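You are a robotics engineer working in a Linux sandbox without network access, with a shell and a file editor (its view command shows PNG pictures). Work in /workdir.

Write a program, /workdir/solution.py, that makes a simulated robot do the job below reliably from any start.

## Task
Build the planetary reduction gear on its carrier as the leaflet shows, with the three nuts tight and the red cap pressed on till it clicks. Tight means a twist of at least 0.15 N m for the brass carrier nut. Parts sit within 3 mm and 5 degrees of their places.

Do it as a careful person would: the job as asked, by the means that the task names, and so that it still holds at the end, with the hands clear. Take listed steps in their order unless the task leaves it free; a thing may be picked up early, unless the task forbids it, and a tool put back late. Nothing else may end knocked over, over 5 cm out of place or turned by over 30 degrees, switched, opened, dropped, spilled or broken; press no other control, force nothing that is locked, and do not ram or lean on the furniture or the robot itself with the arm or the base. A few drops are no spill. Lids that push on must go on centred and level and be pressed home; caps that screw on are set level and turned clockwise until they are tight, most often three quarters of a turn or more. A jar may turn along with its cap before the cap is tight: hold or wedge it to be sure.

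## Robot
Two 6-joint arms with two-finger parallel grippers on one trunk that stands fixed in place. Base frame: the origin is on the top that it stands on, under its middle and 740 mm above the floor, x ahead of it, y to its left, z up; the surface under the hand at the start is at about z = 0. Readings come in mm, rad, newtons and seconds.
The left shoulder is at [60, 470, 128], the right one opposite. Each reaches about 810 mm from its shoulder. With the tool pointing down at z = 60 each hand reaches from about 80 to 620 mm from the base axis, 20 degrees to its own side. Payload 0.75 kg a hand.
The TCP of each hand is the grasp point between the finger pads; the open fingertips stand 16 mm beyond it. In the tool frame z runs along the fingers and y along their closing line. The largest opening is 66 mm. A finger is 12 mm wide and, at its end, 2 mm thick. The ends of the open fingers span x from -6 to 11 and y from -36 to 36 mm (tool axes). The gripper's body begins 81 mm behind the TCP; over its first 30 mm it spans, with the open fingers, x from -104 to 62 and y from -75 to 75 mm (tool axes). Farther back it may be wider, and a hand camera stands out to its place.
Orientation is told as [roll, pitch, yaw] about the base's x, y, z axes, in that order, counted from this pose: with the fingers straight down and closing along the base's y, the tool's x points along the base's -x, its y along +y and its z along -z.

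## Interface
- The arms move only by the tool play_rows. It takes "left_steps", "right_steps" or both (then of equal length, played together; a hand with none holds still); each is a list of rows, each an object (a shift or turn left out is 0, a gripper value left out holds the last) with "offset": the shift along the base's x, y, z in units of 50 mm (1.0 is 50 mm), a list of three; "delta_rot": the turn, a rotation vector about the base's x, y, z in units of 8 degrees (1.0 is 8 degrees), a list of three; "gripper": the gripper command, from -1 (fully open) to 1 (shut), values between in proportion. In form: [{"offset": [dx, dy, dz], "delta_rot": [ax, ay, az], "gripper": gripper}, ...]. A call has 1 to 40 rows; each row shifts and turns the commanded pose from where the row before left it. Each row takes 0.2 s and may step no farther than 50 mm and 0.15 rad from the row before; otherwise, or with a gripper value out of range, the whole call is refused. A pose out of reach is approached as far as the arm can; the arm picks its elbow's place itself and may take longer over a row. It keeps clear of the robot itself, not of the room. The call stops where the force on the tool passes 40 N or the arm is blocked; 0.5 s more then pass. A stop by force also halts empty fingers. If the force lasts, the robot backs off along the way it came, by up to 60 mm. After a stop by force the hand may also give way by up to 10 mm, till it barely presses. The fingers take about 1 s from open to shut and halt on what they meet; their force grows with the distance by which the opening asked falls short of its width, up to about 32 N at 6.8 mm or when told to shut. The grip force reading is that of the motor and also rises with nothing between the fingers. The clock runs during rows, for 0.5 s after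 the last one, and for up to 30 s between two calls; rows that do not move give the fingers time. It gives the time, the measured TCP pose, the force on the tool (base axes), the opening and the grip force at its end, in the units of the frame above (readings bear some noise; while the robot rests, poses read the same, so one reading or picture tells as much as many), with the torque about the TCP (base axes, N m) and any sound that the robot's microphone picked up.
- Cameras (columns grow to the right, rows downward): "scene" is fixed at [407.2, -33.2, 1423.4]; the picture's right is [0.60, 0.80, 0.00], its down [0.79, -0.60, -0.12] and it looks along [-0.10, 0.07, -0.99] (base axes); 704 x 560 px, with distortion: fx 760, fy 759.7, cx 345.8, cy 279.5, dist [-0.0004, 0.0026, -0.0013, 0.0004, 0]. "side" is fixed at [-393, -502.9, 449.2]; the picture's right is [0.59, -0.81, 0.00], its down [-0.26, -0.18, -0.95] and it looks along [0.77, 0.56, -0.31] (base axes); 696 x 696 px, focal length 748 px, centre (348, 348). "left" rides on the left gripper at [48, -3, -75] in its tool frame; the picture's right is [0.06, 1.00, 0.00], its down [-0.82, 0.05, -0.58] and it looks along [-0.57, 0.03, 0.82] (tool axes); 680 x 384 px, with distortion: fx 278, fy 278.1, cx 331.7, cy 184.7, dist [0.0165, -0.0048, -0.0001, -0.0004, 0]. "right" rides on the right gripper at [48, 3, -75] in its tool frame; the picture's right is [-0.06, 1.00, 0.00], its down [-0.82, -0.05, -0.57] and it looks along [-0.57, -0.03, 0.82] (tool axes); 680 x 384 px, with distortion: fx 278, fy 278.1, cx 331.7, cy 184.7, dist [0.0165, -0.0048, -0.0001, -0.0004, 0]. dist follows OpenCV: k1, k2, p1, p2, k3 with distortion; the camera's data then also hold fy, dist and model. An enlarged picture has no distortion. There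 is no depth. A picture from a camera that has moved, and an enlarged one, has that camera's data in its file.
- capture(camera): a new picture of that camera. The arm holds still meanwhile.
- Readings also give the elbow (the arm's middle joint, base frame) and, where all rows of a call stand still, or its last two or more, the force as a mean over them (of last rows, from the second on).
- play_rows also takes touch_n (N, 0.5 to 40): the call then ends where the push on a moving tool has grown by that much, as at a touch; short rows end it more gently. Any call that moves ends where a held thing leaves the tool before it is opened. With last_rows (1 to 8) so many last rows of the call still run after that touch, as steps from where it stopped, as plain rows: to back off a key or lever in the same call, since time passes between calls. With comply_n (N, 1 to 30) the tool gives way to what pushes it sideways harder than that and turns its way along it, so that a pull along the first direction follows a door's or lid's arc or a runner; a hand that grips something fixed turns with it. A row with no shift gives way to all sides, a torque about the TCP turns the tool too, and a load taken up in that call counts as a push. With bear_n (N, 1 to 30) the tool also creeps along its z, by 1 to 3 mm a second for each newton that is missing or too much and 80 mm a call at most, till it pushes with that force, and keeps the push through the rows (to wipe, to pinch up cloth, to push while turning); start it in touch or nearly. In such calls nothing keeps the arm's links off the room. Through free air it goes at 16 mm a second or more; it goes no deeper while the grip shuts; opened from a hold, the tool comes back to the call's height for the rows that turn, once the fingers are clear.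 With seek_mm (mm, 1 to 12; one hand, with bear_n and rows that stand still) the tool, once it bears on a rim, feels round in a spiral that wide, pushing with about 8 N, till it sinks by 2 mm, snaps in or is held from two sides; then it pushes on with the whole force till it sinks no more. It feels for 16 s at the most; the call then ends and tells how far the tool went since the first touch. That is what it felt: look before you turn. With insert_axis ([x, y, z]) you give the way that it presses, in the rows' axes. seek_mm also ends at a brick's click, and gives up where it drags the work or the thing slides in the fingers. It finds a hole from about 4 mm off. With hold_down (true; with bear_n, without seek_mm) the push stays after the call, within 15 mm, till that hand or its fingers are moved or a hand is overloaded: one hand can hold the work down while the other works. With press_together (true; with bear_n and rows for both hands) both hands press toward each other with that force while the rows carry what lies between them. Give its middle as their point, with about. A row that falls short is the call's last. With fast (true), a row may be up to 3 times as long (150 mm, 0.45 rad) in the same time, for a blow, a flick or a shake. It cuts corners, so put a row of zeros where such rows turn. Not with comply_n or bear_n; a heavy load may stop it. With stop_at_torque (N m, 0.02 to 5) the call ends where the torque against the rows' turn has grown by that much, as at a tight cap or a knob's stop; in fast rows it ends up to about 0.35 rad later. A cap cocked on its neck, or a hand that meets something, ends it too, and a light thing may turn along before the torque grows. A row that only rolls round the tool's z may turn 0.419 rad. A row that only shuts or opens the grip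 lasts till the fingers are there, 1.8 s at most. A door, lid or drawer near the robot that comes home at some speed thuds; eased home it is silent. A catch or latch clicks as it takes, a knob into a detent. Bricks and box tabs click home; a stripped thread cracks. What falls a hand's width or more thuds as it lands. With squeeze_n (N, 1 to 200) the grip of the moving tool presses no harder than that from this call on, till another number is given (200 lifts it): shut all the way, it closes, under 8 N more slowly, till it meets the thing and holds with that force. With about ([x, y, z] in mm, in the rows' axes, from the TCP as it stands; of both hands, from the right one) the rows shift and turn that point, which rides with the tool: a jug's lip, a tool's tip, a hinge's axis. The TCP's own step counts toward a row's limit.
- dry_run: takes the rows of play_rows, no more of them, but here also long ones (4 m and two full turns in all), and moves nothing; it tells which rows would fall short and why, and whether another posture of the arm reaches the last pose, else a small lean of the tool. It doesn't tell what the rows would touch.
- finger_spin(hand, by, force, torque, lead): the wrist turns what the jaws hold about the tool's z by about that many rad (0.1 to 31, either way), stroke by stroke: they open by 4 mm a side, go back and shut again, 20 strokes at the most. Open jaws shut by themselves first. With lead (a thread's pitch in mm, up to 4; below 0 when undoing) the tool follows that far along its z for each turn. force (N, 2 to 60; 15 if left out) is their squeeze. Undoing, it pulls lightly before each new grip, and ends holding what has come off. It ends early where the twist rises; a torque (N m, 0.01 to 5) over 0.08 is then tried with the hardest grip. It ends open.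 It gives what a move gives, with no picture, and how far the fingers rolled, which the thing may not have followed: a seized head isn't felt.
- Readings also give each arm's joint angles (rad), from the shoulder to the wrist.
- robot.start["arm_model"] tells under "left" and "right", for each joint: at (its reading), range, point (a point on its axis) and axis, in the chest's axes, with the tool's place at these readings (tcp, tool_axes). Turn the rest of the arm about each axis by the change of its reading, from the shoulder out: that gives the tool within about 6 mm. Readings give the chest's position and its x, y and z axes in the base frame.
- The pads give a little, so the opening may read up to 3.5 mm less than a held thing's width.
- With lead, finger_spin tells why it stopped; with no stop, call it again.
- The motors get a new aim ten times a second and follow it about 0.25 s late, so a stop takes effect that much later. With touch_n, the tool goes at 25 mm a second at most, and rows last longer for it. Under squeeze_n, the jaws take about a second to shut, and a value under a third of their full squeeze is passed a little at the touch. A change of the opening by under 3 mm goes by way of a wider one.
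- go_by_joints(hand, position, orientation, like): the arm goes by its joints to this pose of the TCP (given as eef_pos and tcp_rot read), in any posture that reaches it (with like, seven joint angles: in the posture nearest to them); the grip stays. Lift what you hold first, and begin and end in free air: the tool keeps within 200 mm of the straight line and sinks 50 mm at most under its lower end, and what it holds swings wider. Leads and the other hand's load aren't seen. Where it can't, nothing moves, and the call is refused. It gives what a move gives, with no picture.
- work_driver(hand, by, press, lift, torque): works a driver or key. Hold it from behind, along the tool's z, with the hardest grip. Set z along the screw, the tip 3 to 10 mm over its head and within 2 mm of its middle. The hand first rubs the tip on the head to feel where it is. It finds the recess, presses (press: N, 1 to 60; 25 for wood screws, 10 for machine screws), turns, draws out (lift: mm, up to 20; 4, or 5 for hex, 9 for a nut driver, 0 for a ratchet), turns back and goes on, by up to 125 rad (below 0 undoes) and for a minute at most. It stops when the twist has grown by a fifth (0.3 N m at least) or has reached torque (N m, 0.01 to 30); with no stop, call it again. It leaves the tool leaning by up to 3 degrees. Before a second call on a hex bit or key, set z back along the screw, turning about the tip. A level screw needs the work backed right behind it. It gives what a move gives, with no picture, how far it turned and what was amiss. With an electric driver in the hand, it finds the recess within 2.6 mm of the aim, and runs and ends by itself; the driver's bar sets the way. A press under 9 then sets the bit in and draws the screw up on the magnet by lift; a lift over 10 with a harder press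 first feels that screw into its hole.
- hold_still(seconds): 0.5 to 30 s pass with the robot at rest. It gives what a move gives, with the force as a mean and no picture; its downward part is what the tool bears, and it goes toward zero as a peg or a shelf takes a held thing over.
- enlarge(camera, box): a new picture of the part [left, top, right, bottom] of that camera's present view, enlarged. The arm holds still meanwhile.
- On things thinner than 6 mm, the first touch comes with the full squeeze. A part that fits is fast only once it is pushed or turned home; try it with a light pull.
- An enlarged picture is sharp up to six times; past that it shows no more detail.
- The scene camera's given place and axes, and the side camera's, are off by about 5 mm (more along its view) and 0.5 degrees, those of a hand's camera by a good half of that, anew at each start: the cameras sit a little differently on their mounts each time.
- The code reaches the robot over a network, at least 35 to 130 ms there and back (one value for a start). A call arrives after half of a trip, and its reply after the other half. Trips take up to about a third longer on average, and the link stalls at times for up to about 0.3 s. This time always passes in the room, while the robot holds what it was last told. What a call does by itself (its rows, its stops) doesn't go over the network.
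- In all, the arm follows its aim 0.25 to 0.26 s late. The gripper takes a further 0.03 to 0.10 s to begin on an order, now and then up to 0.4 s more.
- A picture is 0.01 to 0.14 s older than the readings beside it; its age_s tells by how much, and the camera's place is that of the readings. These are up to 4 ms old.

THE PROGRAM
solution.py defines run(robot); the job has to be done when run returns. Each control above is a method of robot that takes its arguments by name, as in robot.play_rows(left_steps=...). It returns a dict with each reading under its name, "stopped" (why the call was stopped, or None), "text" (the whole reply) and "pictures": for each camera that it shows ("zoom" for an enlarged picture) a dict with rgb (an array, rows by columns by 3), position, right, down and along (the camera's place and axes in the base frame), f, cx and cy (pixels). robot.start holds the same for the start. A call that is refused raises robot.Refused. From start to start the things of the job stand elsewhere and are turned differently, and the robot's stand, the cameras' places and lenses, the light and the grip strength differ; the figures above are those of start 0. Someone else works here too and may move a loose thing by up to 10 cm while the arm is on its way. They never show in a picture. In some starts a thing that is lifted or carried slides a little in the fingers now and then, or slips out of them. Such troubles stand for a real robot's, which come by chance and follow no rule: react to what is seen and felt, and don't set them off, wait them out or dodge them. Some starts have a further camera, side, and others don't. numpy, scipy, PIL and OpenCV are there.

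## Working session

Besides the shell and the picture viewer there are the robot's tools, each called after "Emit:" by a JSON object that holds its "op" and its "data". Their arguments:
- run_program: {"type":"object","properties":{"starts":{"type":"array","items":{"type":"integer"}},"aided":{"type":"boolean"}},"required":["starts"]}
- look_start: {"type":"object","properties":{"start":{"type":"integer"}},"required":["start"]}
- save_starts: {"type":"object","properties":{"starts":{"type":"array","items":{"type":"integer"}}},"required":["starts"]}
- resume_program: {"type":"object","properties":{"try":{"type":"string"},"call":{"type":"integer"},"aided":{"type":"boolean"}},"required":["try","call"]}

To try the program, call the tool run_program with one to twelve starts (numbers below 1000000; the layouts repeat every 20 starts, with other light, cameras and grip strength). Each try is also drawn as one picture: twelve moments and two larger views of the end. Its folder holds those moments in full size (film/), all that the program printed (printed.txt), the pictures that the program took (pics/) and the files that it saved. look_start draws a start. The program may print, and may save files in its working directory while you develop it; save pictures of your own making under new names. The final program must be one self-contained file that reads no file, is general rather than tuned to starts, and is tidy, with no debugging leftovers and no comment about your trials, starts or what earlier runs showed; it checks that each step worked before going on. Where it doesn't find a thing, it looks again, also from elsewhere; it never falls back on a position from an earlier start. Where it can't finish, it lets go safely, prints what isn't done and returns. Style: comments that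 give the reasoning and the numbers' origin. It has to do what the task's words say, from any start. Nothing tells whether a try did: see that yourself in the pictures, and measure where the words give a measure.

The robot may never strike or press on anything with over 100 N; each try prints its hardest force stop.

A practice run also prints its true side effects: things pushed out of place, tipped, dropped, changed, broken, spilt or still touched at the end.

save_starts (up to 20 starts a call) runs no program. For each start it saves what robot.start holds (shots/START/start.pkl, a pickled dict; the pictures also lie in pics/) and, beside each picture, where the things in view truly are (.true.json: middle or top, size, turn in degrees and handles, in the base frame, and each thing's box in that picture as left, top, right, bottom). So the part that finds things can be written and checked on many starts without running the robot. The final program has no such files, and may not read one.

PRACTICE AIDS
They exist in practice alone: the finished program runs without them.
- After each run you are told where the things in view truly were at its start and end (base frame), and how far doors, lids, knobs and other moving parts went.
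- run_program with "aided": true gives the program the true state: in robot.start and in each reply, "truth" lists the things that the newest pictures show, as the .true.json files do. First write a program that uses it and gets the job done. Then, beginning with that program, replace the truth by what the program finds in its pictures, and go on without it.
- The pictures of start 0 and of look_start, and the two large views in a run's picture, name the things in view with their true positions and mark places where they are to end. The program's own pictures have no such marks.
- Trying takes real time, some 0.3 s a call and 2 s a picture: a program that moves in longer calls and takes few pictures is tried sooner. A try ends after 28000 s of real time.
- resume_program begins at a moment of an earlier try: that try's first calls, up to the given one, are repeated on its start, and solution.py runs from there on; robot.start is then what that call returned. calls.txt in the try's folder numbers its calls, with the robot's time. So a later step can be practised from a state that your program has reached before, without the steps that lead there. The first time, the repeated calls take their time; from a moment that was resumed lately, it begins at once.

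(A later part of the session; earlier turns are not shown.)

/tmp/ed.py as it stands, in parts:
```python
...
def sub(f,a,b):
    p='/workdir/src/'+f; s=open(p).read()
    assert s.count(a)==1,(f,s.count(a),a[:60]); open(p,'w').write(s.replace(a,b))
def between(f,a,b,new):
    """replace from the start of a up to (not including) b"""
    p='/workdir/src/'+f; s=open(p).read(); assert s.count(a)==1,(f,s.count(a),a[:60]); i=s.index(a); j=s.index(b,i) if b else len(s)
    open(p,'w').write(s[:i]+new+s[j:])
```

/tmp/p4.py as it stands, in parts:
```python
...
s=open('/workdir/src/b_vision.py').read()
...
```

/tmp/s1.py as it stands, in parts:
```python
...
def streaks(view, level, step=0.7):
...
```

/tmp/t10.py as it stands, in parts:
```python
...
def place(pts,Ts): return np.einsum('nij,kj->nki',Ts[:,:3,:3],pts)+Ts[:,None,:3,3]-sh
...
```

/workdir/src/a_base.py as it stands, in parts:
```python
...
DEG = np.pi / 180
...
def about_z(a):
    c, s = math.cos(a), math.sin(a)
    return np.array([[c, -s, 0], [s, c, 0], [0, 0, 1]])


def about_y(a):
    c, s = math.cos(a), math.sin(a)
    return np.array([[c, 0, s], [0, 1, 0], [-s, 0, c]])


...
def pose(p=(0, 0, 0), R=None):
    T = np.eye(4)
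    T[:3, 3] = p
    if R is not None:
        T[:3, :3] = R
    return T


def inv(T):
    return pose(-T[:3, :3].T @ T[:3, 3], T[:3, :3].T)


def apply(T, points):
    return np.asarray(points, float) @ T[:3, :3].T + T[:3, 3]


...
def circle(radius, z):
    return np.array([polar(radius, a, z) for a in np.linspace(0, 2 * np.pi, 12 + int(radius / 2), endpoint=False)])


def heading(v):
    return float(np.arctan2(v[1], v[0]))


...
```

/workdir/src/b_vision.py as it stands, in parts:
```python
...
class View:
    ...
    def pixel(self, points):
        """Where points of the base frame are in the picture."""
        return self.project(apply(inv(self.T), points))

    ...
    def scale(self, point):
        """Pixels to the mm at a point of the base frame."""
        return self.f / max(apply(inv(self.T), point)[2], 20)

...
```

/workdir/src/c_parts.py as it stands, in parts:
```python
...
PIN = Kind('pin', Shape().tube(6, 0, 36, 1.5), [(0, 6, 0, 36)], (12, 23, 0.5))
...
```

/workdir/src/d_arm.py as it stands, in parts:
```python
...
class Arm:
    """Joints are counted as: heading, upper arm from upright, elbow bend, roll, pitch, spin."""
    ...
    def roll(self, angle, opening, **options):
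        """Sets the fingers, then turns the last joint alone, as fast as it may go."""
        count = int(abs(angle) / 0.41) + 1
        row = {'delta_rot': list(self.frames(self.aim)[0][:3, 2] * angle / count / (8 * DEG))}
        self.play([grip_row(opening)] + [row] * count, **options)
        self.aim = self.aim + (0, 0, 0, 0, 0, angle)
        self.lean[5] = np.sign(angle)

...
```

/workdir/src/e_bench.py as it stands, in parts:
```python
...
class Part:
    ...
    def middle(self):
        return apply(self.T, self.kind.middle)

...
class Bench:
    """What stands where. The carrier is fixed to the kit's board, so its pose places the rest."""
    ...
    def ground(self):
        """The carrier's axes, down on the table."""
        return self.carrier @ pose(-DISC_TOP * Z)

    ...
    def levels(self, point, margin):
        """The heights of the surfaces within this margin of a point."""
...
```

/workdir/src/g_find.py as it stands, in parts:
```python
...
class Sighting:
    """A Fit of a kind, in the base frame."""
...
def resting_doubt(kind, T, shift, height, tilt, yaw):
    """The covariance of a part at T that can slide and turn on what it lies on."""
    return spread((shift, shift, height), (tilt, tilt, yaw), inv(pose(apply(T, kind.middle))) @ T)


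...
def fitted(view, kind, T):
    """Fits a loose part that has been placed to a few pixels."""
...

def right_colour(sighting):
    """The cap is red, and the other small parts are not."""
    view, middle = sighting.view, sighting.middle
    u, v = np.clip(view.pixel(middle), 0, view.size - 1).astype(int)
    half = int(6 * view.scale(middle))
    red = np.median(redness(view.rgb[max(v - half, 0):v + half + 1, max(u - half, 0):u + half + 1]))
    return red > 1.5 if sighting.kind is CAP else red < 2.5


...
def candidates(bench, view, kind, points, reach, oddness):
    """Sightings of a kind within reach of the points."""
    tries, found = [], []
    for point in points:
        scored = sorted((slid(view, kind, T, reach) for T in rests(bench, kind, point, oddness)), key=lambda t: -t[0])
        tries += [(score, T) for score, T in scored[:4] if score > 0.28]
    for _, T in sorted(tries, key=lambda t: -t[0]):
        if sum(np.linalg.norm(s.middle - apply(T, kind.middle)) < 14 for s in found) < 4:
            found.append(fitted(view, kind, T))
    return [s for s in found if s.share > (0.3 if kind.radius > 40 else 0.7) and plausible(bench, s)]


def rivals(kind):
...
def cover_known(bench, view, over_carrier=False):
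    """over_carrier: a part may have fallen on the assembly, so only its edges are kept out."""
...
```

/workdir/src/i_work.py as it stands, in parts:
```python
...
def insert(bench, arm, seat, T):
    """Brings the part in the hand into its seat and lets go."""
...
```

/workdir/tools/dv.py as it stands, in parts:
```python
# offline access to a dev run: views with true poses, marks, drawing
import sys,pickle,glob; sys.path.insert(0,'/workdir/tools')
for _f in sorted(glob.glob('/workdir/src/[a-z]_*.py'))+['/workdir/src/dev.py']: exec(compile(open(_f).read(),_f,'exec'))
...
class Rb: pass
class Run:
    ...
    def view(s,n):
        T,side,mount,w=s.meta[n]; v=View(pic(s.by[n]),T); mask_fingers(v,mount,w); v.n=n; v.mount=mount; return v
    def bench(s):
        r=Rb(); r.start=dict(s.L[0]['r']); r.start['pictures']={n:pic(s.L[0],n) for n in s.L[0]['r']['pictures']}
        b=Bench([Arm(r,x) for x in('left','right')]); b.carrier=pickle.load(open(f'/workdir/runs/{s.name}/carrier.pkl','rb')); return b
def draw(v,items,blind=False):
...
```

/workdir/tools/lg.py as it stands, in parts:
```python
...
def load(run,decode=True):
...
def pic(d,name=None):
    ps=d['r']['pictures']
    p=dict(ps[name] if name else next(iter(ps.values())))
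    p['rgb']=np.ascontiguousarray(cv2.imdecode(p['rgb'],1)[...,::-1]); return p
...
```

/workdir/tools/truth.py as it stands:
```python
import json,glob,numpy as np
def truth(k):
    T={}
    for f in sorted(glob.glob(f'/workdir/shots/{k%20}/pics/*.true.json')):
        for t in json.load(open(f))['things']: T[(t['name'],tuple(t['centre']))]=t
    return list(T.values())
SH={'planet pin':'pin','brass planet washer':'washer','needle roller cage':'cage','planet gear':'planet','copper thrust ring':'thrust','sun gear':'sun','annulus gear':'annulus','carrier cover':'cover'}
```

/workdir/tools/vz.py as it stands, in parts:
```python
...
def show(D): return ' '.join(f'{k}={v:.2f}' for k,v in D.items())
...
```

```bash
cd /workdir; cat tools/ed.py; python - <<'EOF'
import sys; sys.path.insert(0,'/workdir/tools')
from ed import *
sub('g_find', '''def right_colour(sighting):''', '''def streak(view, centre, reach):
    """A polished pin that lies mirrors the lamps in streaks, which run its length and stop at its ends.
    Tells how clearly such streaks show within reach of centre, and the pose of their middle."""
    step, half, best = 0.7, reach + 24, (0.0, None)
    gray = cv2.GaussianBlur(np.sqrt(cv2.cvtColor(view.rgb, cv2.COLOR_RGB2GRAY) + np.float32(8)), (0, 0), 0.55 * view.scale(centre))
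    lens = np.array([[view.f, 0, view.centre[0]], [0, view.f, view.centre[1]], [0, 0, 1]])
    grid, rim = np.array([[step, 0, -half], [0, step, -half], [0, 0, 1]]), int(24 / step)

    def mean(image, along, across):
        return cv2.blur(image, tuple(2 * int(mm / step / 2) + 1 for mm in (along, across)))

    for T in (pose(centre, about_z(k * 6 * DEG)) for k in range(30)):
        flat, blind = (cv2.warpPerspective(image, lens @ (inv(view.T) @ T)[:3, [0, 1, 3]] @ grid, (int(2 * half / step),) * 2,
                                           flags=cv2.WARP_INVERSE_MAP | cv2.INTER_LINEAR, borderValue=1) for image in (gray, view.blind))
        along, across = (cv2.Scharr(flat, cv2.CV_32F, *d, scale=1 / 32 / step) for d in ((1, 0), (0, 1)))
        wall, piece = mean(across, 28, 0), mean(across, 3, 0)
        power = mean(wall * wall, 0, 12) + 1e-6
        alike = [mean(wall * np.roll(piece, int(mm / step), 1), 0, 12) / power for mm in (-14, 14, -20, 20)]
        ends = np.clip(np.minimum(*alike[:2]), 0, 1) - np.maximum(*np.abs(alike[2:]))
        straight = power / (mean(along * along + across * across, 28, 12) + 0.01)
        ridge = 1 - (mean(wall, 0, 12) / (mean(np.abs(wall), 0, 12) + 1e-6)) ** 2
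        clear = (ends * straight * ridge * power / (power + 0.25) * (mean(np.float32(blind), 38, 12) < 0.1))[rim:-rim, rim:-rim]
        v, u = np.unravel_index(clear.argmax(), clear.shape)
        if clear[v, u] > best[0]:
            best = float(clear[v, u]), T @ pose(grid @ (u + rim, v + rim, 1) - Z)
    return best


def lying_pins(bench, view, point, reach):
    """Sightings by their streaks. What little shows of the outline places them sideways."""
    found = []
    for level in bench.levels(point, 16):
        clear, T = streak(view, np.r_[point[:2], level + 10.5], reach)
        if clear > 0.3:
            starts = [T @ pose((-PIN.height / 2, aside, -4.5), about_y(np.pi / 2)) for aside in (-3.6, -1.8, 0, 1.8, 3.6)]
            fits = [view.fit(PIN.shape, inv(view.T) @ start, resting_doubt(PIN, start, 0.6, 0.3, 0.01, 0.03), 4) for start in starts]
            fit = max(fits, key=lambda fit: fit.score)
            fit.quality = max(fit.quality, (2 * clear + fit.score) / 3)
            found.append(Sighting(PIN, view, fit))
    return found


def right_colour(sighting):''')
sub('g_find', '''            found.append(fitted(view, kind, T))
    return [s''', '''            found.append(fitted(view, kind, T))
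    if kind is PIN and oddness == 1:
        found += [s for point in points for s in lying_pins(bench, view, point, reach)]
    return [s''')
EOF
cat > /tmp/s2.py <<'EOF'
exec(open('/workdir/tools/dv.py').read())
from truth import truth
import time, os
def bench_of(R):
    r=Rb(); r.start=dict(R.L[0]['r']); r.start['pictures']={n:pic(R.L[0],n) for n in R.L[0]['r']['pictures']}
    b=Bench([Arm(r,x) for x in('left','right')]); f=f'/workdir/runs/{R.name}/'
    b.carrier=pickle.load(open(f+'carrier.pkl','rb')) if os.path.exists(f+'carrier.pkl') else pickle.load(open(f+'state00.pkl','rb'))['carrier']; return b
if __name__ == '__main__':
  for name in sys.argv[1:]:
    R = Run(name); k = int(name.split('start')[1]); b = bench_of(R)
    ly = [np.array(t['centre'], float) for t in truth(k) if t['name'] == 'planet pin' and t['centre'][2] < 8]
    print(name, ly); t0 = time.time(); c = 0
    for n in R.meta:
        if n < 42 or n > 300 or ' ' in R.by[n]['tag'] and int(R.by[n]['tag'].split()[0]) > 2: continue
        v = R.view(n)
        for p in ly:
            uv = v.pixel(p)
            if (uv > 20).all() and (uv < v.size - 20).all() and not v.blind[int(uv[1]), int(uv[0])] and apply(inv(v.T), p)[2] > 0:
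                cl, T = streak(v, np.r_[p[:2] + (3, -4), 10.5], 12); c += 1
                ss = [s for s in lying_pins(b, v, p + (3, -4, 0), 12) if s.middle[2] < 10]
                print(n, 'scale %.1f' % v.scale(p), 'clear %.2f' % cl, T is not None and T[:2, 3] - p[:2], *['| q%.2f s%.2f %s %d' % (s.quality, s.score, s.middle - p, heading(s.T[:, 2]) / DEG) for s in ss])
EOF
python /tmp/s2.py 015_start19 015_start2 012_start9 012_start19
```

```text
import sys
def sub(f,a,b):
    p='/workdir/src/'+f; s=open(p).read()
    assert s.count(a)==1,(f,s.count(a),a[:60]); open(p,'w').write(s.replace(a,b))
def between(f,a,b,new):
    """replace from the start of a up to (not including) b"""
    p='/workdir/src/'+f; s=open(p).read(); assert s.count(a)==1,(f,s.count(a),a[:60]); i=s.index(a); j=s.index(b,i) if b else len(s)
    open(p,'w').write(s[:i]+new+s[j:])
015_start19 [array([206., -35.,   6.])]Traceback (most recent call last):
  File "<stdin>", line 3, in <module>
  File "/workdir/tools/ed.py", line 3, in sub
    p='/workdir/src/'+f; s=open(p).read()
                           ~~~~^^^
FileNotFoundError: [Errno 2] No such file or directory: '/workdir/src/g_find'
Traceback (most recent call last):
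  File "/tmp/s2.py", line 19, in <module>
    cl, T = streak(v, np.r_[p[:2] + (3, -4), 10.5], 12); c += 1
            ^^^^^^
NameError: name 'streak' is not defined. Did you mean: 'spread'?
```

```bash
cd /workdir; sed -i "s#p='/workdir/src/'+f;#p='/workdir/src/'+f.removesuffix('.py')+'.py';#" tools/ed.py; python - <<'EOF'
import sys; sys.path.insert(0,'/workdir/tools')
from ed import *
sub('g_find', '''def right_colour(sighting):''', '''def streak(view, centre, reach):
    """A polished pin that lies mirrors the lamps in streaks, which run its length and stop at its ends.
    Tells how clearly such streaks show within reach of centre, and the pose of their middle."""
    step, half, best = 0.7, reach + 24, (0.0, None)
    gray = cv2.GaussianBlur(np.sqrt(cv2.cvtColor(view.rgb, cv2.COLOR_RGB2GRAY) + np.float32(8)), (0, 0), 0.55 * view.scale(centre))
    lens = np.array([[view.f, 0, view.centre[0]], [0, view.f, view.centre[1]], [0, 0, 1]])
    grid, rim = np.array([[step, 0, -half], [0, step, -half], [0, 0, 1]]), int(24 / step)

    def mean(image, along, across):
        return cv2.blur(image, tuple(2 * int(mm / step / 2) + 1 for mm in (along, across)))

    for T in (pose(centre, about_z(k * 6 * DEG)) for k in range(30)):
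        flat, blind = (cv2.warpPerspective(image, lens @ (inv(view.T) @ T)[:3, [0, 1, 3]] @ grid, (int(2 * half / step),) * 2,
                                           flags=cv2.WARP_INVERSE_MAP | cv2.INTER_LINEAR, borderValue=1) for image in (gray, view.blind))
        along, across = (cv2.Scharr(flat, cv2.CV_32F, *d, scale=1 / 32 / step) for d in ((1, 0), (0, 1)))
        wall, piece = mean(across, 28, 0), mean(across, 3, 0)
        power = mean(wall * wall, 0, 12) + 1e-6
        alike = [mean(wall * np.roll(piece, int(mm / step), 1), 0, 12) / power for mm in (-14, 14, -20, 20)]
        ends = np.clip(np.minimum(*alike[:2]), 0, 1) - np.maximum(*np.abs(alike[2:]))
        straight = power / (mean(along * along + across * across, 28, 12) + 0.01)
        ridge = 1 - (mean(wall, 0, 12) / (mean(np.abs(wall), 0, 12) + 1e-6)) ** 2
        clear = (ends * straight * ridge * power / (power + 0.25) * (mean(np.float32(blind), 38, 12) < 0.1))[rim:-rim, rim:-rim]
        v, u = np.unravel_index(clear.argmax(), clear.shape)
        if clear[v, u] > best[0]:
            best = float(clear[v, u]), T @ pose(grid @ (u + rim, v + rim, 1) - Z)
    return best


def lying_pins(bench, view, point, reach):
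    """Sightings by their streaks. What little shows of the outline places them sideways."""
    found = []
    for level in bench.levels(point, 16):
        clear, T = streak(view, np.r_[point[:2], level + 10.5], reach)
        if clear > 0.3:
            starts = [T @ pose((-PIN.height / 2, aside, -4.5), about_y(np.pi / 2)) for aside in (-3.6, -1.8, 0, 1.8, 3.6)]
            fits = [view.fit(PIN.shape, inv(view.T) @ start, resting_doubt(PIN, start, 0.6, 0.3, 0.01, 0.03), 4) for start in starts]
            fit = max(fits, key=lambda fit: fit.score)
            fit.quality = max(fit.quality, (2 * clear + fit.score) / 3)
            found.append(Sighting(PIN, view, fit))
    return found


def right_colour(sighting):''')
sub('g_find', '''            found.append(fitted(view, kind, T))
    return [s''', '''            found.append(fitted(view, kind, T))
    if kind is PIN and oddness == 1:
        found += [s for point in points for s in lying_pins(bench, view, point, reach)]
    return [s''')
EOF
python /tmp/s2.py 015_start19 015_start2 012_start9 012_start19
```

```text
015_start19 [array([206., -35.,   6.])]
43 scale 1.9 clear 0.74 [ 2.58 -0.1 ] | q0.64 s0.44 [ 3.71 -3.59  0.  ] 11
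99 scale 6.3 clear 0.56 [-0.24  6.45] | q0.46 s0.27 [-0.39  6.61  0.09] 13
119 scale 1.9 clear 0.75 [2.14 1.95] | q0.62 s0.37 [2.42 2.85 0.01] 13
161 scale 6.2 clear 0.60 [ 1.25 -3.96] | q0.54 s0.41 [ 1.17 -1.93 -0.36] 13
179 scale 1.9 clear 0.74 [ 3.16 -2.84] | q0.64 s0.44 [ 3.5  -3.89 -0.05] 13
181 scale 2.1 clear 0.59 [-0.06  2.2 ] | q0.55 s0.46 [ 1.62 -3.07 -0.1 ] 13
254 scale 6.3 clear 0.59 [0.44 6.6 ] | q0.50 s0.32 [0.66 2.13 0.16] 13
015_start2 [array([206., -90.,   6.])]
44 scale 2.0 clear 0.67 [ 0.91 -4.27] | q0.57 s0.39 [-0.26 -3.95 -0.1 ] 155
61 scale 1.8 clear 0.56 [ 0.28 -4.27] | q0.59 s0.66 [-0.12 -3.5  -0.03] 159
96 scale 6.3 clear 0.74 [-1.22 -5.62] | q0.69 s0.57 [ 0.43 -3.39 -0.61] 159
156 scale 4.7 clear 0.28 [-1.71 -3.62]
012_start9 [array([ 450., -258.,    6.]), array([197.,  93.,   6.])]
43 scale 1.8 clear 0.68 [-0.34 -1.84] | q0.66 s0.64 [-0.43 -1.11 -0.18] 6
45 scale 1.6 clear 0.77 [-0.12 -3.93] | q0.72 s0.62 [ 0.19 -2.26 -0.1 ] 6
53 scale 2.0 clear 0.55 [-3.14 -5.06] | q0.56 s0.58 [-5.63 -5.56 -0.02] 85
55 scale 2.2 clear 0.52 [-3.14 -5.06] | q0.53 s0.55 [-5.25 -4.33  0.06] 86
012_start19 [array([206., -35.,   6.])]
43 scale 1.9 clear 0.75 [ 2.58 -0.1 ] | q0.64 s0.43 [ 3.82 -3.82  0.02] 11
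```

```bash
cd /workdir; python - <<'EOF'
import sys; sys.path.insert(0,'/workdir/tools')
from ed import *
sub('g_find', '''        clear = (ends * straight * ridge * power / (power + 0.25) * (mean(np.float32(blind), 38, 12) < 0.1))[rim:-rim, rim:-rim]
        v, u = np.unravel_index(clear.argmax(), clear.shape)
        if clear[v, u] > best[0]:
            best = float(clear[v, u]), T @ pose(grid @ (u + rim, v + rim, 1) - Z)
    return best
''', '''        clear = ends * straight * ridge * power / (power + 0.25) * (mean(np.float32(blind), 38, 12) < 0.1)
        strength = (clear * np.minimum(clear, 0.4) * mean(np.abs(wall), 0, 12))[rim:-rim, rim:-rim]  # it peaks where all the streaks count
        v, u = np.array(np.unravel_index((strength * (clear[rim:-rim, rim:-rim] > 0)).argmax(), strength.shape)) + rim
        found.append((strength[v - rim, u - rim], clear[v, u], T @ pose(grid @ (u, v, 1) - Z)))
    return max(found, key=lambda f: f[0] * (f[1] > 0))[1:]
''')
sub('g_find', "step, half, best = 0.7, reach + 24, (0.0, None)", "step, half, found = 0.7, reach + 24, []")
EOF
python /tmp/s2.py 015_start19 015_start2 012_start9 012_start19; cat > /tmp/s3.py <<'EOF'
exec(open('/tmp/s2.py').read().split("if __name__")[0])
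imgs=[]
for name,n,p in [('015_start19',99,(206,-35,6)),('015_start19',161,(206,-35,6)),('015_start19',254,(206,-35,6)),('015_start2',96,(206,-90,6)),('015_start2',156,(206,-90,6)),('012_start9',55,(450,-258,6))]:
    R=Run(name); b=bench_of(R); v=R.view(n); ss=lying_pins(b,v,np.array(p,float),12)
    imgs.append(draw(v,[(PIN.shape,s.T,'%.2f'%s.quality) for s in ss[:1]]))
cv2.imwrite('/workdir/view/a.png',np.vstack([np.hstack(imgs[i:i+3]) for i in (0,3)])[...,::-1])
EOF
python /tmp/s3.py
```

```text
015_start19 [array([206., -35.,   6.])]
43 scale 1.9 clear 0.74 [2.14 1.95] | q0.62 s0.38 [2.13 2.99 0.01] 13
99 scale 6.3 clear 0.50 [2.29 1.27] | q0.44 s0.32 [ 2.8   2.44 -0.08] 13
119 scale 1.9 clear 0.75 [2.14 1.95] | q0.62 s0.37 [2.42 2.85 0.01] 13
161 scale 6.2 clear 0.58 [1.07 0.29] | q0.52 s0.41 [ 1.18 -1.93 -0.32] 13
179 scale 1.9 clear 0.74 [ 3.16 -2.84] | q0.64 s0.44 [ 3.5  -3.89 -0.05] 13
181 scale 2.1 clear 0.58 [0.09 1.52] | q0.54 s0.46 [ 1.64 -3.12 -0.06] 13
254 scale 6.3 clear 0.54 [2.29 1.27] | q0.47 s0.33 [ 2.07  2.35 -0.35] 13
015_start2 [array([206., -90.,   6.])]
44 scale 2.0 clear 0.63 [2.46 0.17] | q0.54 s0.37 [-0.06 -3.41 -0.09] 161
61 scale 1.8 clear 0.56 [ 0.28 -4.27] | q0.59 s0.66 [-0.12 -3.5  -0.03] 159
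96 scale 6.3 clear 0.70 [ 0.48 -1.78] | q0.66 s0.56 [ 0.42 -3.39 -0.61] 159
156 scale 4.7 clear 0.26 [-0.85 -0.96]
012_start9 [array([ 450., -258.,    6.]), array([197.,  93.,   6.])]
43 scale 1.8 clear 0.68 [-0.34 -1.84] | q0.66 s0.64 [-0.43 -1.11 -0.18] 6
45 scale 1.6 clear 0.77 [-0.12 -3.93] | q0.72 s0.62 [ 0.19 -2.26 -0.1 ] 6
53 scale 2.0 clear 0.55 [-3.14 -5.06] | q0.56 s0.58 [-5.63 -5.56 -0.02] 85
55 scale 2.2 clear 0.52 [-3.14 -5.06] | q0.53 s0.55 [-5.25 -4.33  0.06] 86
012_start19 [array([206., -35.,   6.])]
43 scale 1.9 clear 0.75 [ 2.58 -0.1 ] | q0.64 s0.43 [ 3.82 -3.82  0.02] 11
```

View /workdir/view/a.png

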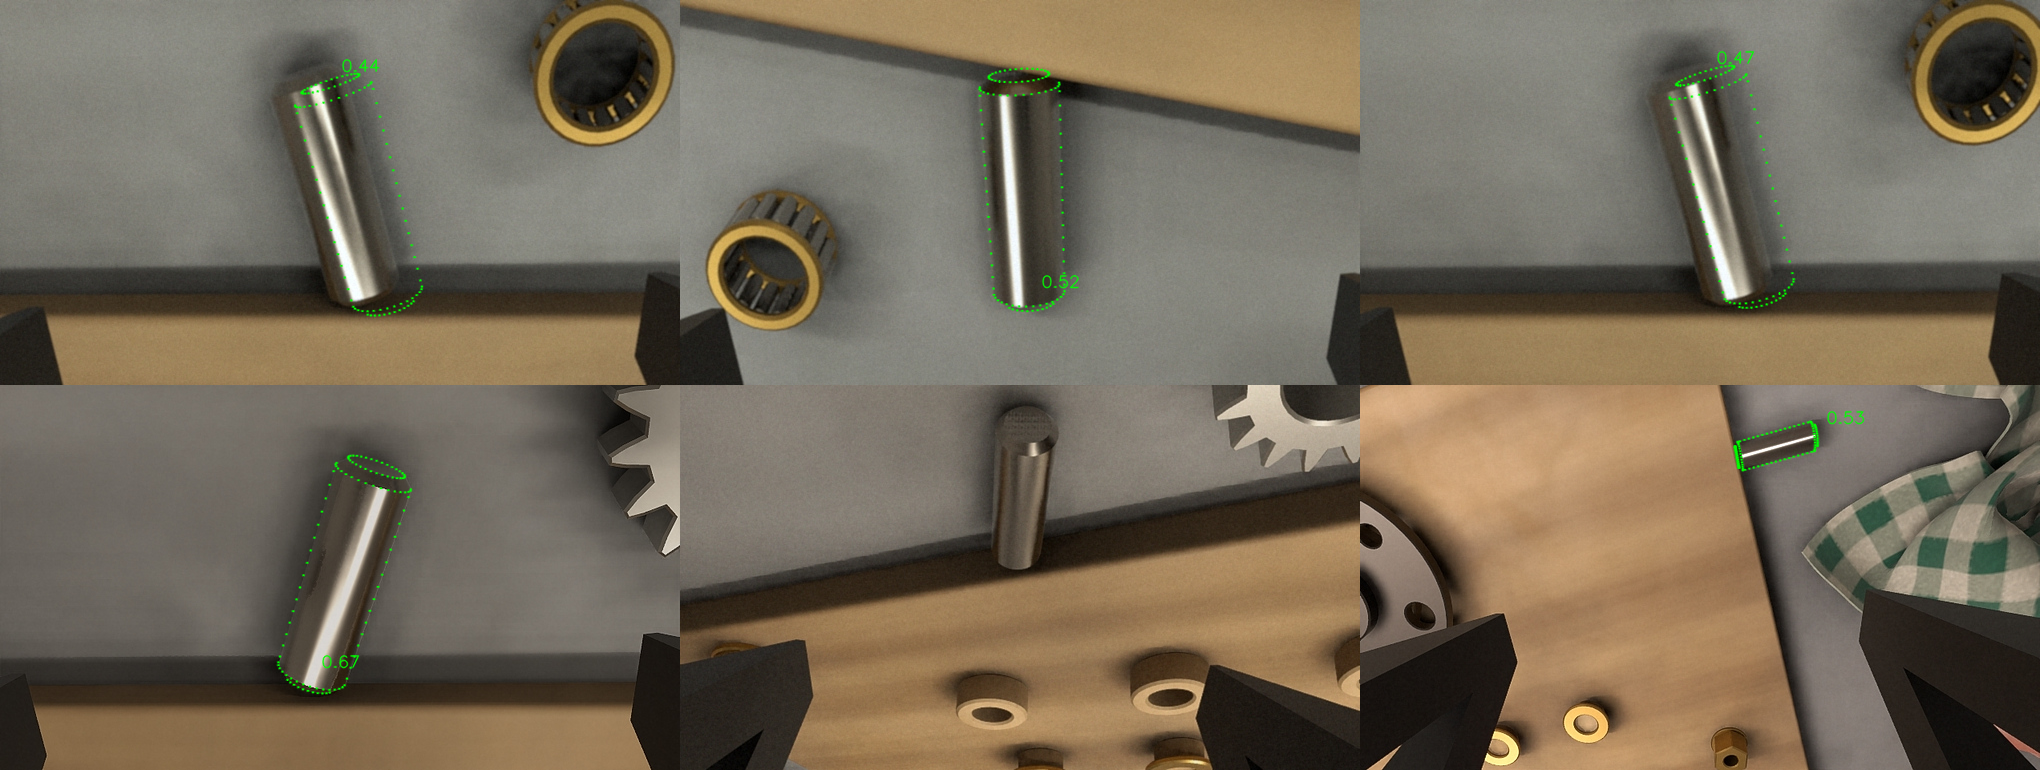

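```bash
cd /workdir; python - <<'EOF'
import sys; sys.path.insert(0,'/workdir/tools')
from ed import *
between('g_find', 'def streak(view', 'def right_colour', '''def streak(view, centre, reach):
    """A polished pin that lies mirrors the lamps in streaks, which run its length and stop at its ends.
    Tells how clearly such streaks show within reach of centre, and the pin's pose if they are its."""
    step, half, found = 0.7, reach + 24, []
    gray = np.sqrt(cv2.cvtColor(view.rgb, cv2.COLOR_RGB2GRAY) + np.float32(8))
    gray = cv2.GaussianBlur(gray, (0, 0), 0.55 * view.scale(centre))
    lens = np.array([[view.f, 0, view.centre[0]], [0, view.f, view.centre[1]], [0, 0, 1]])
    grid, rim = np.array([[step, 0, -half], [0, step, -half], [0, 0, 1]]), int(24 / step)

    def mean(image, length, width):
        return cv2.blur(image, tuple(2 * int(mm / step / 2) + 1 for mm in (length, width)))

    for T in (pose(centre, about_z(k * 6 * DEG)) for k in range(30)):  # as seen from above, with the pin along the rows
        flat, blind = (cv2.warpPerspective(image, lens @ (inv(view.T) @ T)[:3, [0, 1, 3]] @ grid, (int(2 * half / step),) * 2,
                                           flags=cv2.WARP_INVERSE_MAP | cv2.INTER_LINEAR, borderValue=1) for image in (gray, view.blind))
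        along, across = (cv2.Scharr(flat, cv2.CV_32F, *d, scale=1 / 32 / step) for d in ((1, 0), (0, 1)))
        wall, piece = mean(across, 28, 0), mean(across, 3, 0)
        power, contrast = mean(wall * wall, 0, 12) + 1e-6, mean(np.abs(wall), 0, 12) + 1e-6
        alike = [mean(wall * np.roll(piece, int(mm / step), 1), 0, 12) / power for mm in (-14, 14, -20, 20)]
        ends = np.clip(np.minimum(*alike[:2]).clip(0, 1) - np.maximum(*np.abs(alike[2:])), 0, 1)
        straight = power / mean(along * along + across * across + 0.01, 28, 12)
        ridged = 1 - (mean(wall, 0, 12) / contrast) ** 2  # not just a step
        clear = ends * straight * ridged * power / (power + 0.25) * (mean(np.float32(blind), 38, 12) < 0.1)
        merit = (clear * np.minimum(clear, 0.4) * contrast)[rim:-rim, rim:-rim]
        v, u = np.array(np.unravel_index(merit.argmax(), merit.shape)) + rim
        shade = mean(flat, 28, 1.5)[:, u]  # 5 mm from its middle line, it mirrors its own shadow
        middle = min(range(v - 6, v + 7), key=lambda row: shade[row - 7] + shade[row + 7])
        found.append((merit.max(), clear[v, u], T @ pose(grid @ (u, middle, 1) - Z)))
    _, clear, T = max(found, key=lambda f: f[0])
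    return clear, T @ pose((-PIN.height / 2, 0, -4.5), about_y(np.pi / 2))


def lying_pins(bench, view, point, reach):
    """Sightings by their streaks, as little of the outline may show."""
    found = []
    for clear, T in (streak(view, np.r_[point[:2], level + 10.5], reach) for level in bench.levels(point, 16)):
        if clear > 0.3:
            fit = view.fit(PIN.shape, inv(view.T) @ T, resting_doubt(PIN, T, 0.4, 0.3, 0.01, 0.03), 4)
            fit.quality = max(fit.quality, (2 * clear + fit.score) / 3)
            found.append(Sighting(PIN, view, fit))
    return found


''')
EOF
python /tmp/s2.py 015_start19 015_start2 012_start9 012_start19 | cut -c1-20,21-34,48-200; python /tmp/s3.py
```

```text
015_start19 [array([206., -35.,   
43 scale 1.9 clear 0.74 [-15.03  - s0.30 [ 2.88 -0.11  0.04] 10
99 scale 6.3 clear 0.50 [-14.88  - s0.25 [ 2.73 -0.81 -0.18] 12
119 scale 1.9 clear 0.75 [-15.03  0 s0.30 [ 2.9  -0.3   0.06] 11
161 scale 6.2 clear 0.58 [-16.1  -s0.41 [ 1.19 -1.92 -0.3 ] 13
179 scale 1.9 clear 0.74 [-14.74  1 s0.36 [ 3.16 -1.37  0.09] 13
181 scale 2.1 clear 0.58 [-16.79  4 s0.44 [ 1.52 -3.06 -0.15] 13
254 scale 6.3 clear 0.54 [-14.88  4 s0.22 [ 2.24 -0.71 -0.15] 12
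015_start2 [array([206., -90.,   6
44 scale 2.0 clear 0.63 [18.93 -7.0.29 [ 0.69 -1.82 -0.18] 161
61 scale 1.8 clear 0.56 [ 17.19 -1 s0.65 [-0.05 -3.9   0.24] 160
96 scale 6.3 clear 0.70 [ 16.36 -1 s0.56 [ 0.42 -3.38 -0.57] 159
156 scale 4.7 clear 0.26 [15.84 -7
012_start9 [array([ 450., -258.,  ([197.,  93.,   6.])]
43 scale 1.8 clear 0.68 [-18.1   - s0.49 [-0.07 -3.8  -0.14] 7
45 scale 1.6 clear 0.77 [-17.59  - s0.48 [ 0.07 -7.27  0.33] 6
53 scale 2.0 clear 0.55 [ -7.11 -2 s0.57 [-5.61 -5.46 -0.02] 85
55 scale 2.2 clear 0.52 [ -6.42 -2 s0.55 [-5.27 -4.39  0.04] 86
012_start19 [array([206., -35.,   
43 scale 1.9 clear 0.75 [-14.88  - s0.36 [ 1.9  -1.04 -0.19] 12
```

View /workdir/view/a.png

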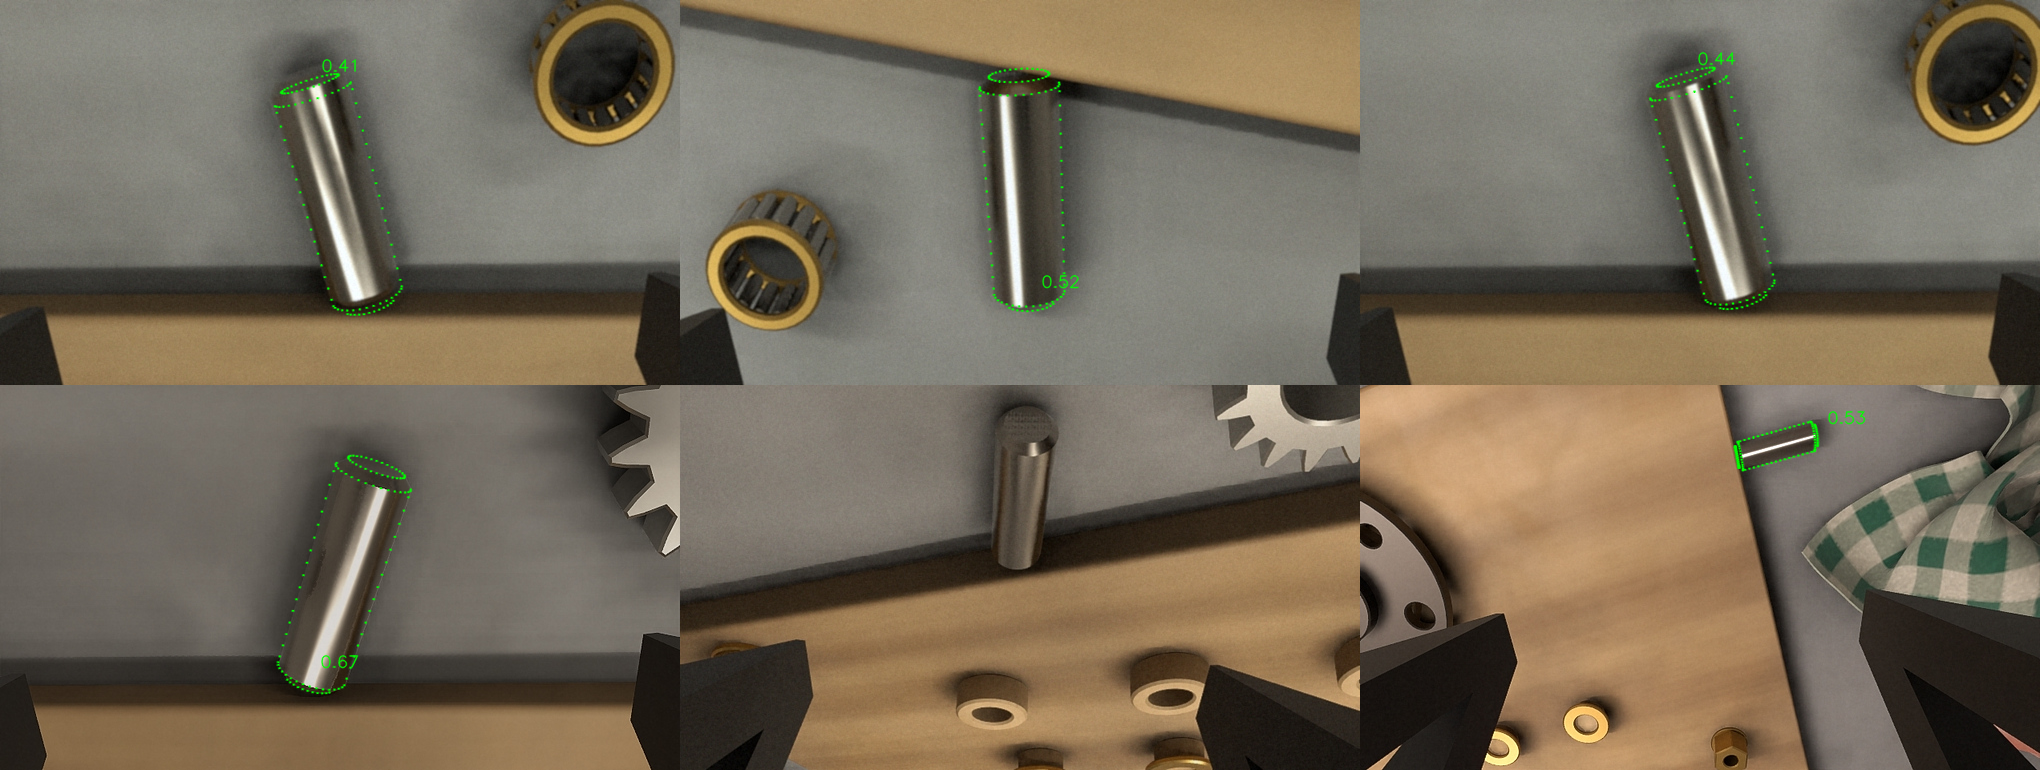

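```bash
cd /workdir; cat > /tmp/s4.py <<'EOF'
exec(open('/tmp/s2.py').read().split("if __name__")[0])
R=Run('015_start19'); b=bench_of(R); imgs=[]
for n in (257,168,163,49,241,245):
    v=R.view(n); cover_known(b,v); imgs.append(draw(v,[(PIN.shape,v.T@T,t) for _,T,t in R.marks.get(n,[])],True))
cv2.imwrite('/workdir/view/a.png',np.vstack([np.hstack(imgs[i:i+3]) for i in (0,3)])[...,::-1])
for n,pts in ((241,[(105,165),(0,237)]),(243,[(352,5),(0,228)]),(245,[(400,0),(0,222)]),(248,[(280,0),(610,258)])):
    v=R.view(n)
    for z in (60,90,120): print(n,z,[apply(inv(b.ground),v.place(np.array(p,float),z))[:2] for p in pts])
EOF
python /tmp/s4.py
```

```text
241 60 [array([159.36, 559.35]), array([115.08, 556.98])]
241 90 [array([160.87, 557.91]), array([122.58, 555.86])]
241 120 [array([162.38, 556.46]), array([130.07, 554.73])]
243 60 [array([170.41, 561.18]), array([ 15.74, 557.66])]
243 90 [array([156.98, 558.59]), array([ 23.05, 555.54])]
243 120 [array([143.55, 556.  ]), array([ 30.36, 553.42])]
245 60 [array([ 90.93, 554.87]), array([-81.82, 558.17])]
245 90 [array([ 75.41, 551.9 ]), array([-74.16, 554.76])]
245 120 [array([ 59.9 , 548.93]), array([-66.5 , 551.35])]
248 60 [array([-117.04,  553.44]), array([ 54.72, 557.52])]
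248 90 [array([-114.87,  556.16]), array([ 33.62, 559.69])]
248 120 [array([-112.71,  558.88]), array([ 12.51, 561.86])]
```

View /workdir/view/a.png

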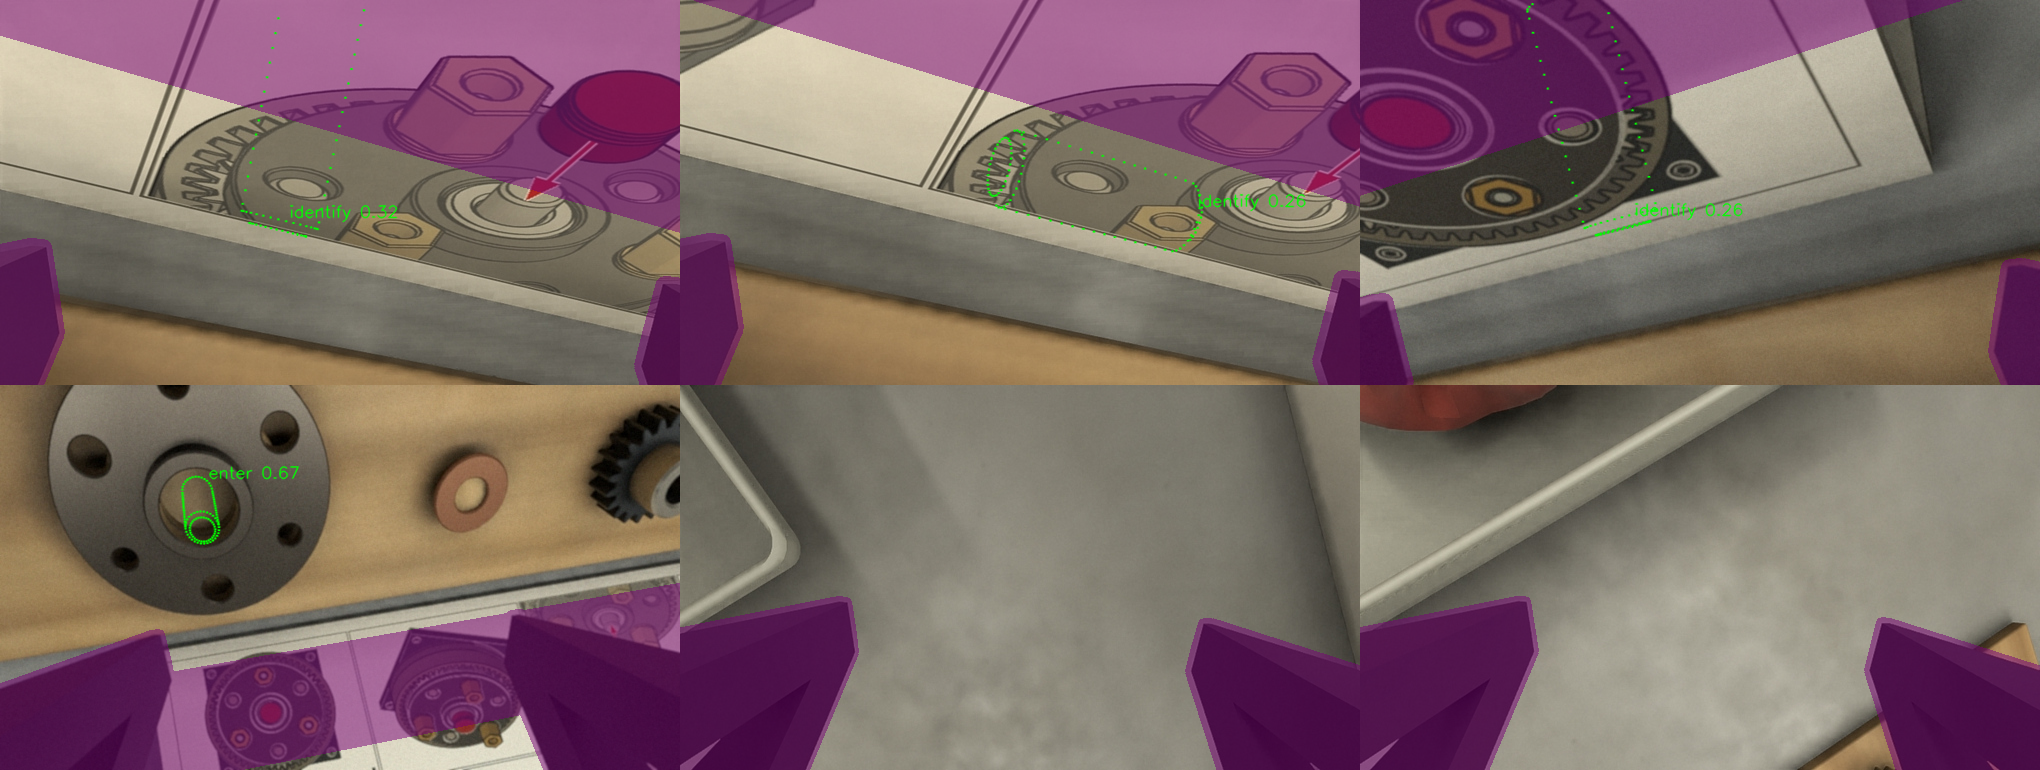

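```bash
cd /workdir; cat > /tmp/s5.py <<'EOF'
exec(open('/tmp/s2.py').read().split("if __name__")[0])
imgs=[]
for name in ['015_start19','015_start2','015_start3','015_start12','013_start0','013_start13','013_start17','013_start4','012_start9']:
    R=Run(name); b=bench_of(R)
    # the survey view that best shows the foot near y = -150
    tgt=apply(b.ground,(235,-190,0)); best=None
    for n in R.meta:
        if 42<n<80:
            v=R.view(n); d=np.linalg.norm(v.pixel(tgt)-(340,150))
            if best is None or d<best[0]: best=(d,v)
    v=best[1]; img=v.rgb.copy()
    for x,c in ((213,(0,255,255)),(230,(0,255,0)),(247,(255,0,255))):
        for y in range(-230,231,10): cv2.circle(img,tuple(v.pixel(apply(b.ground,(x,y,12*(x==213)))).astype(int)),1,c,-1)
    for s in range(0,300,10):
        for y in (-222,222): cv2.circle(img,tuple(v.pixel(apply(b.ground@pose(230*X,about_y(30*DEG)),(0,y,s))).astype(int)),1,(255,0,0),-1)
    cv2.putText(img,name,(4,16),0,.55,(255,255,0),1,cv2.LINE_AA); imgs.append(img)
cv2.imwrite('/workdir/view/a.png',np.vstack([np.hstack(imgs[i:i+3]) for i in (0,3,6)])[...,::-1])
EOF
python /tmp/s5.py
```

```text
(no output)
```

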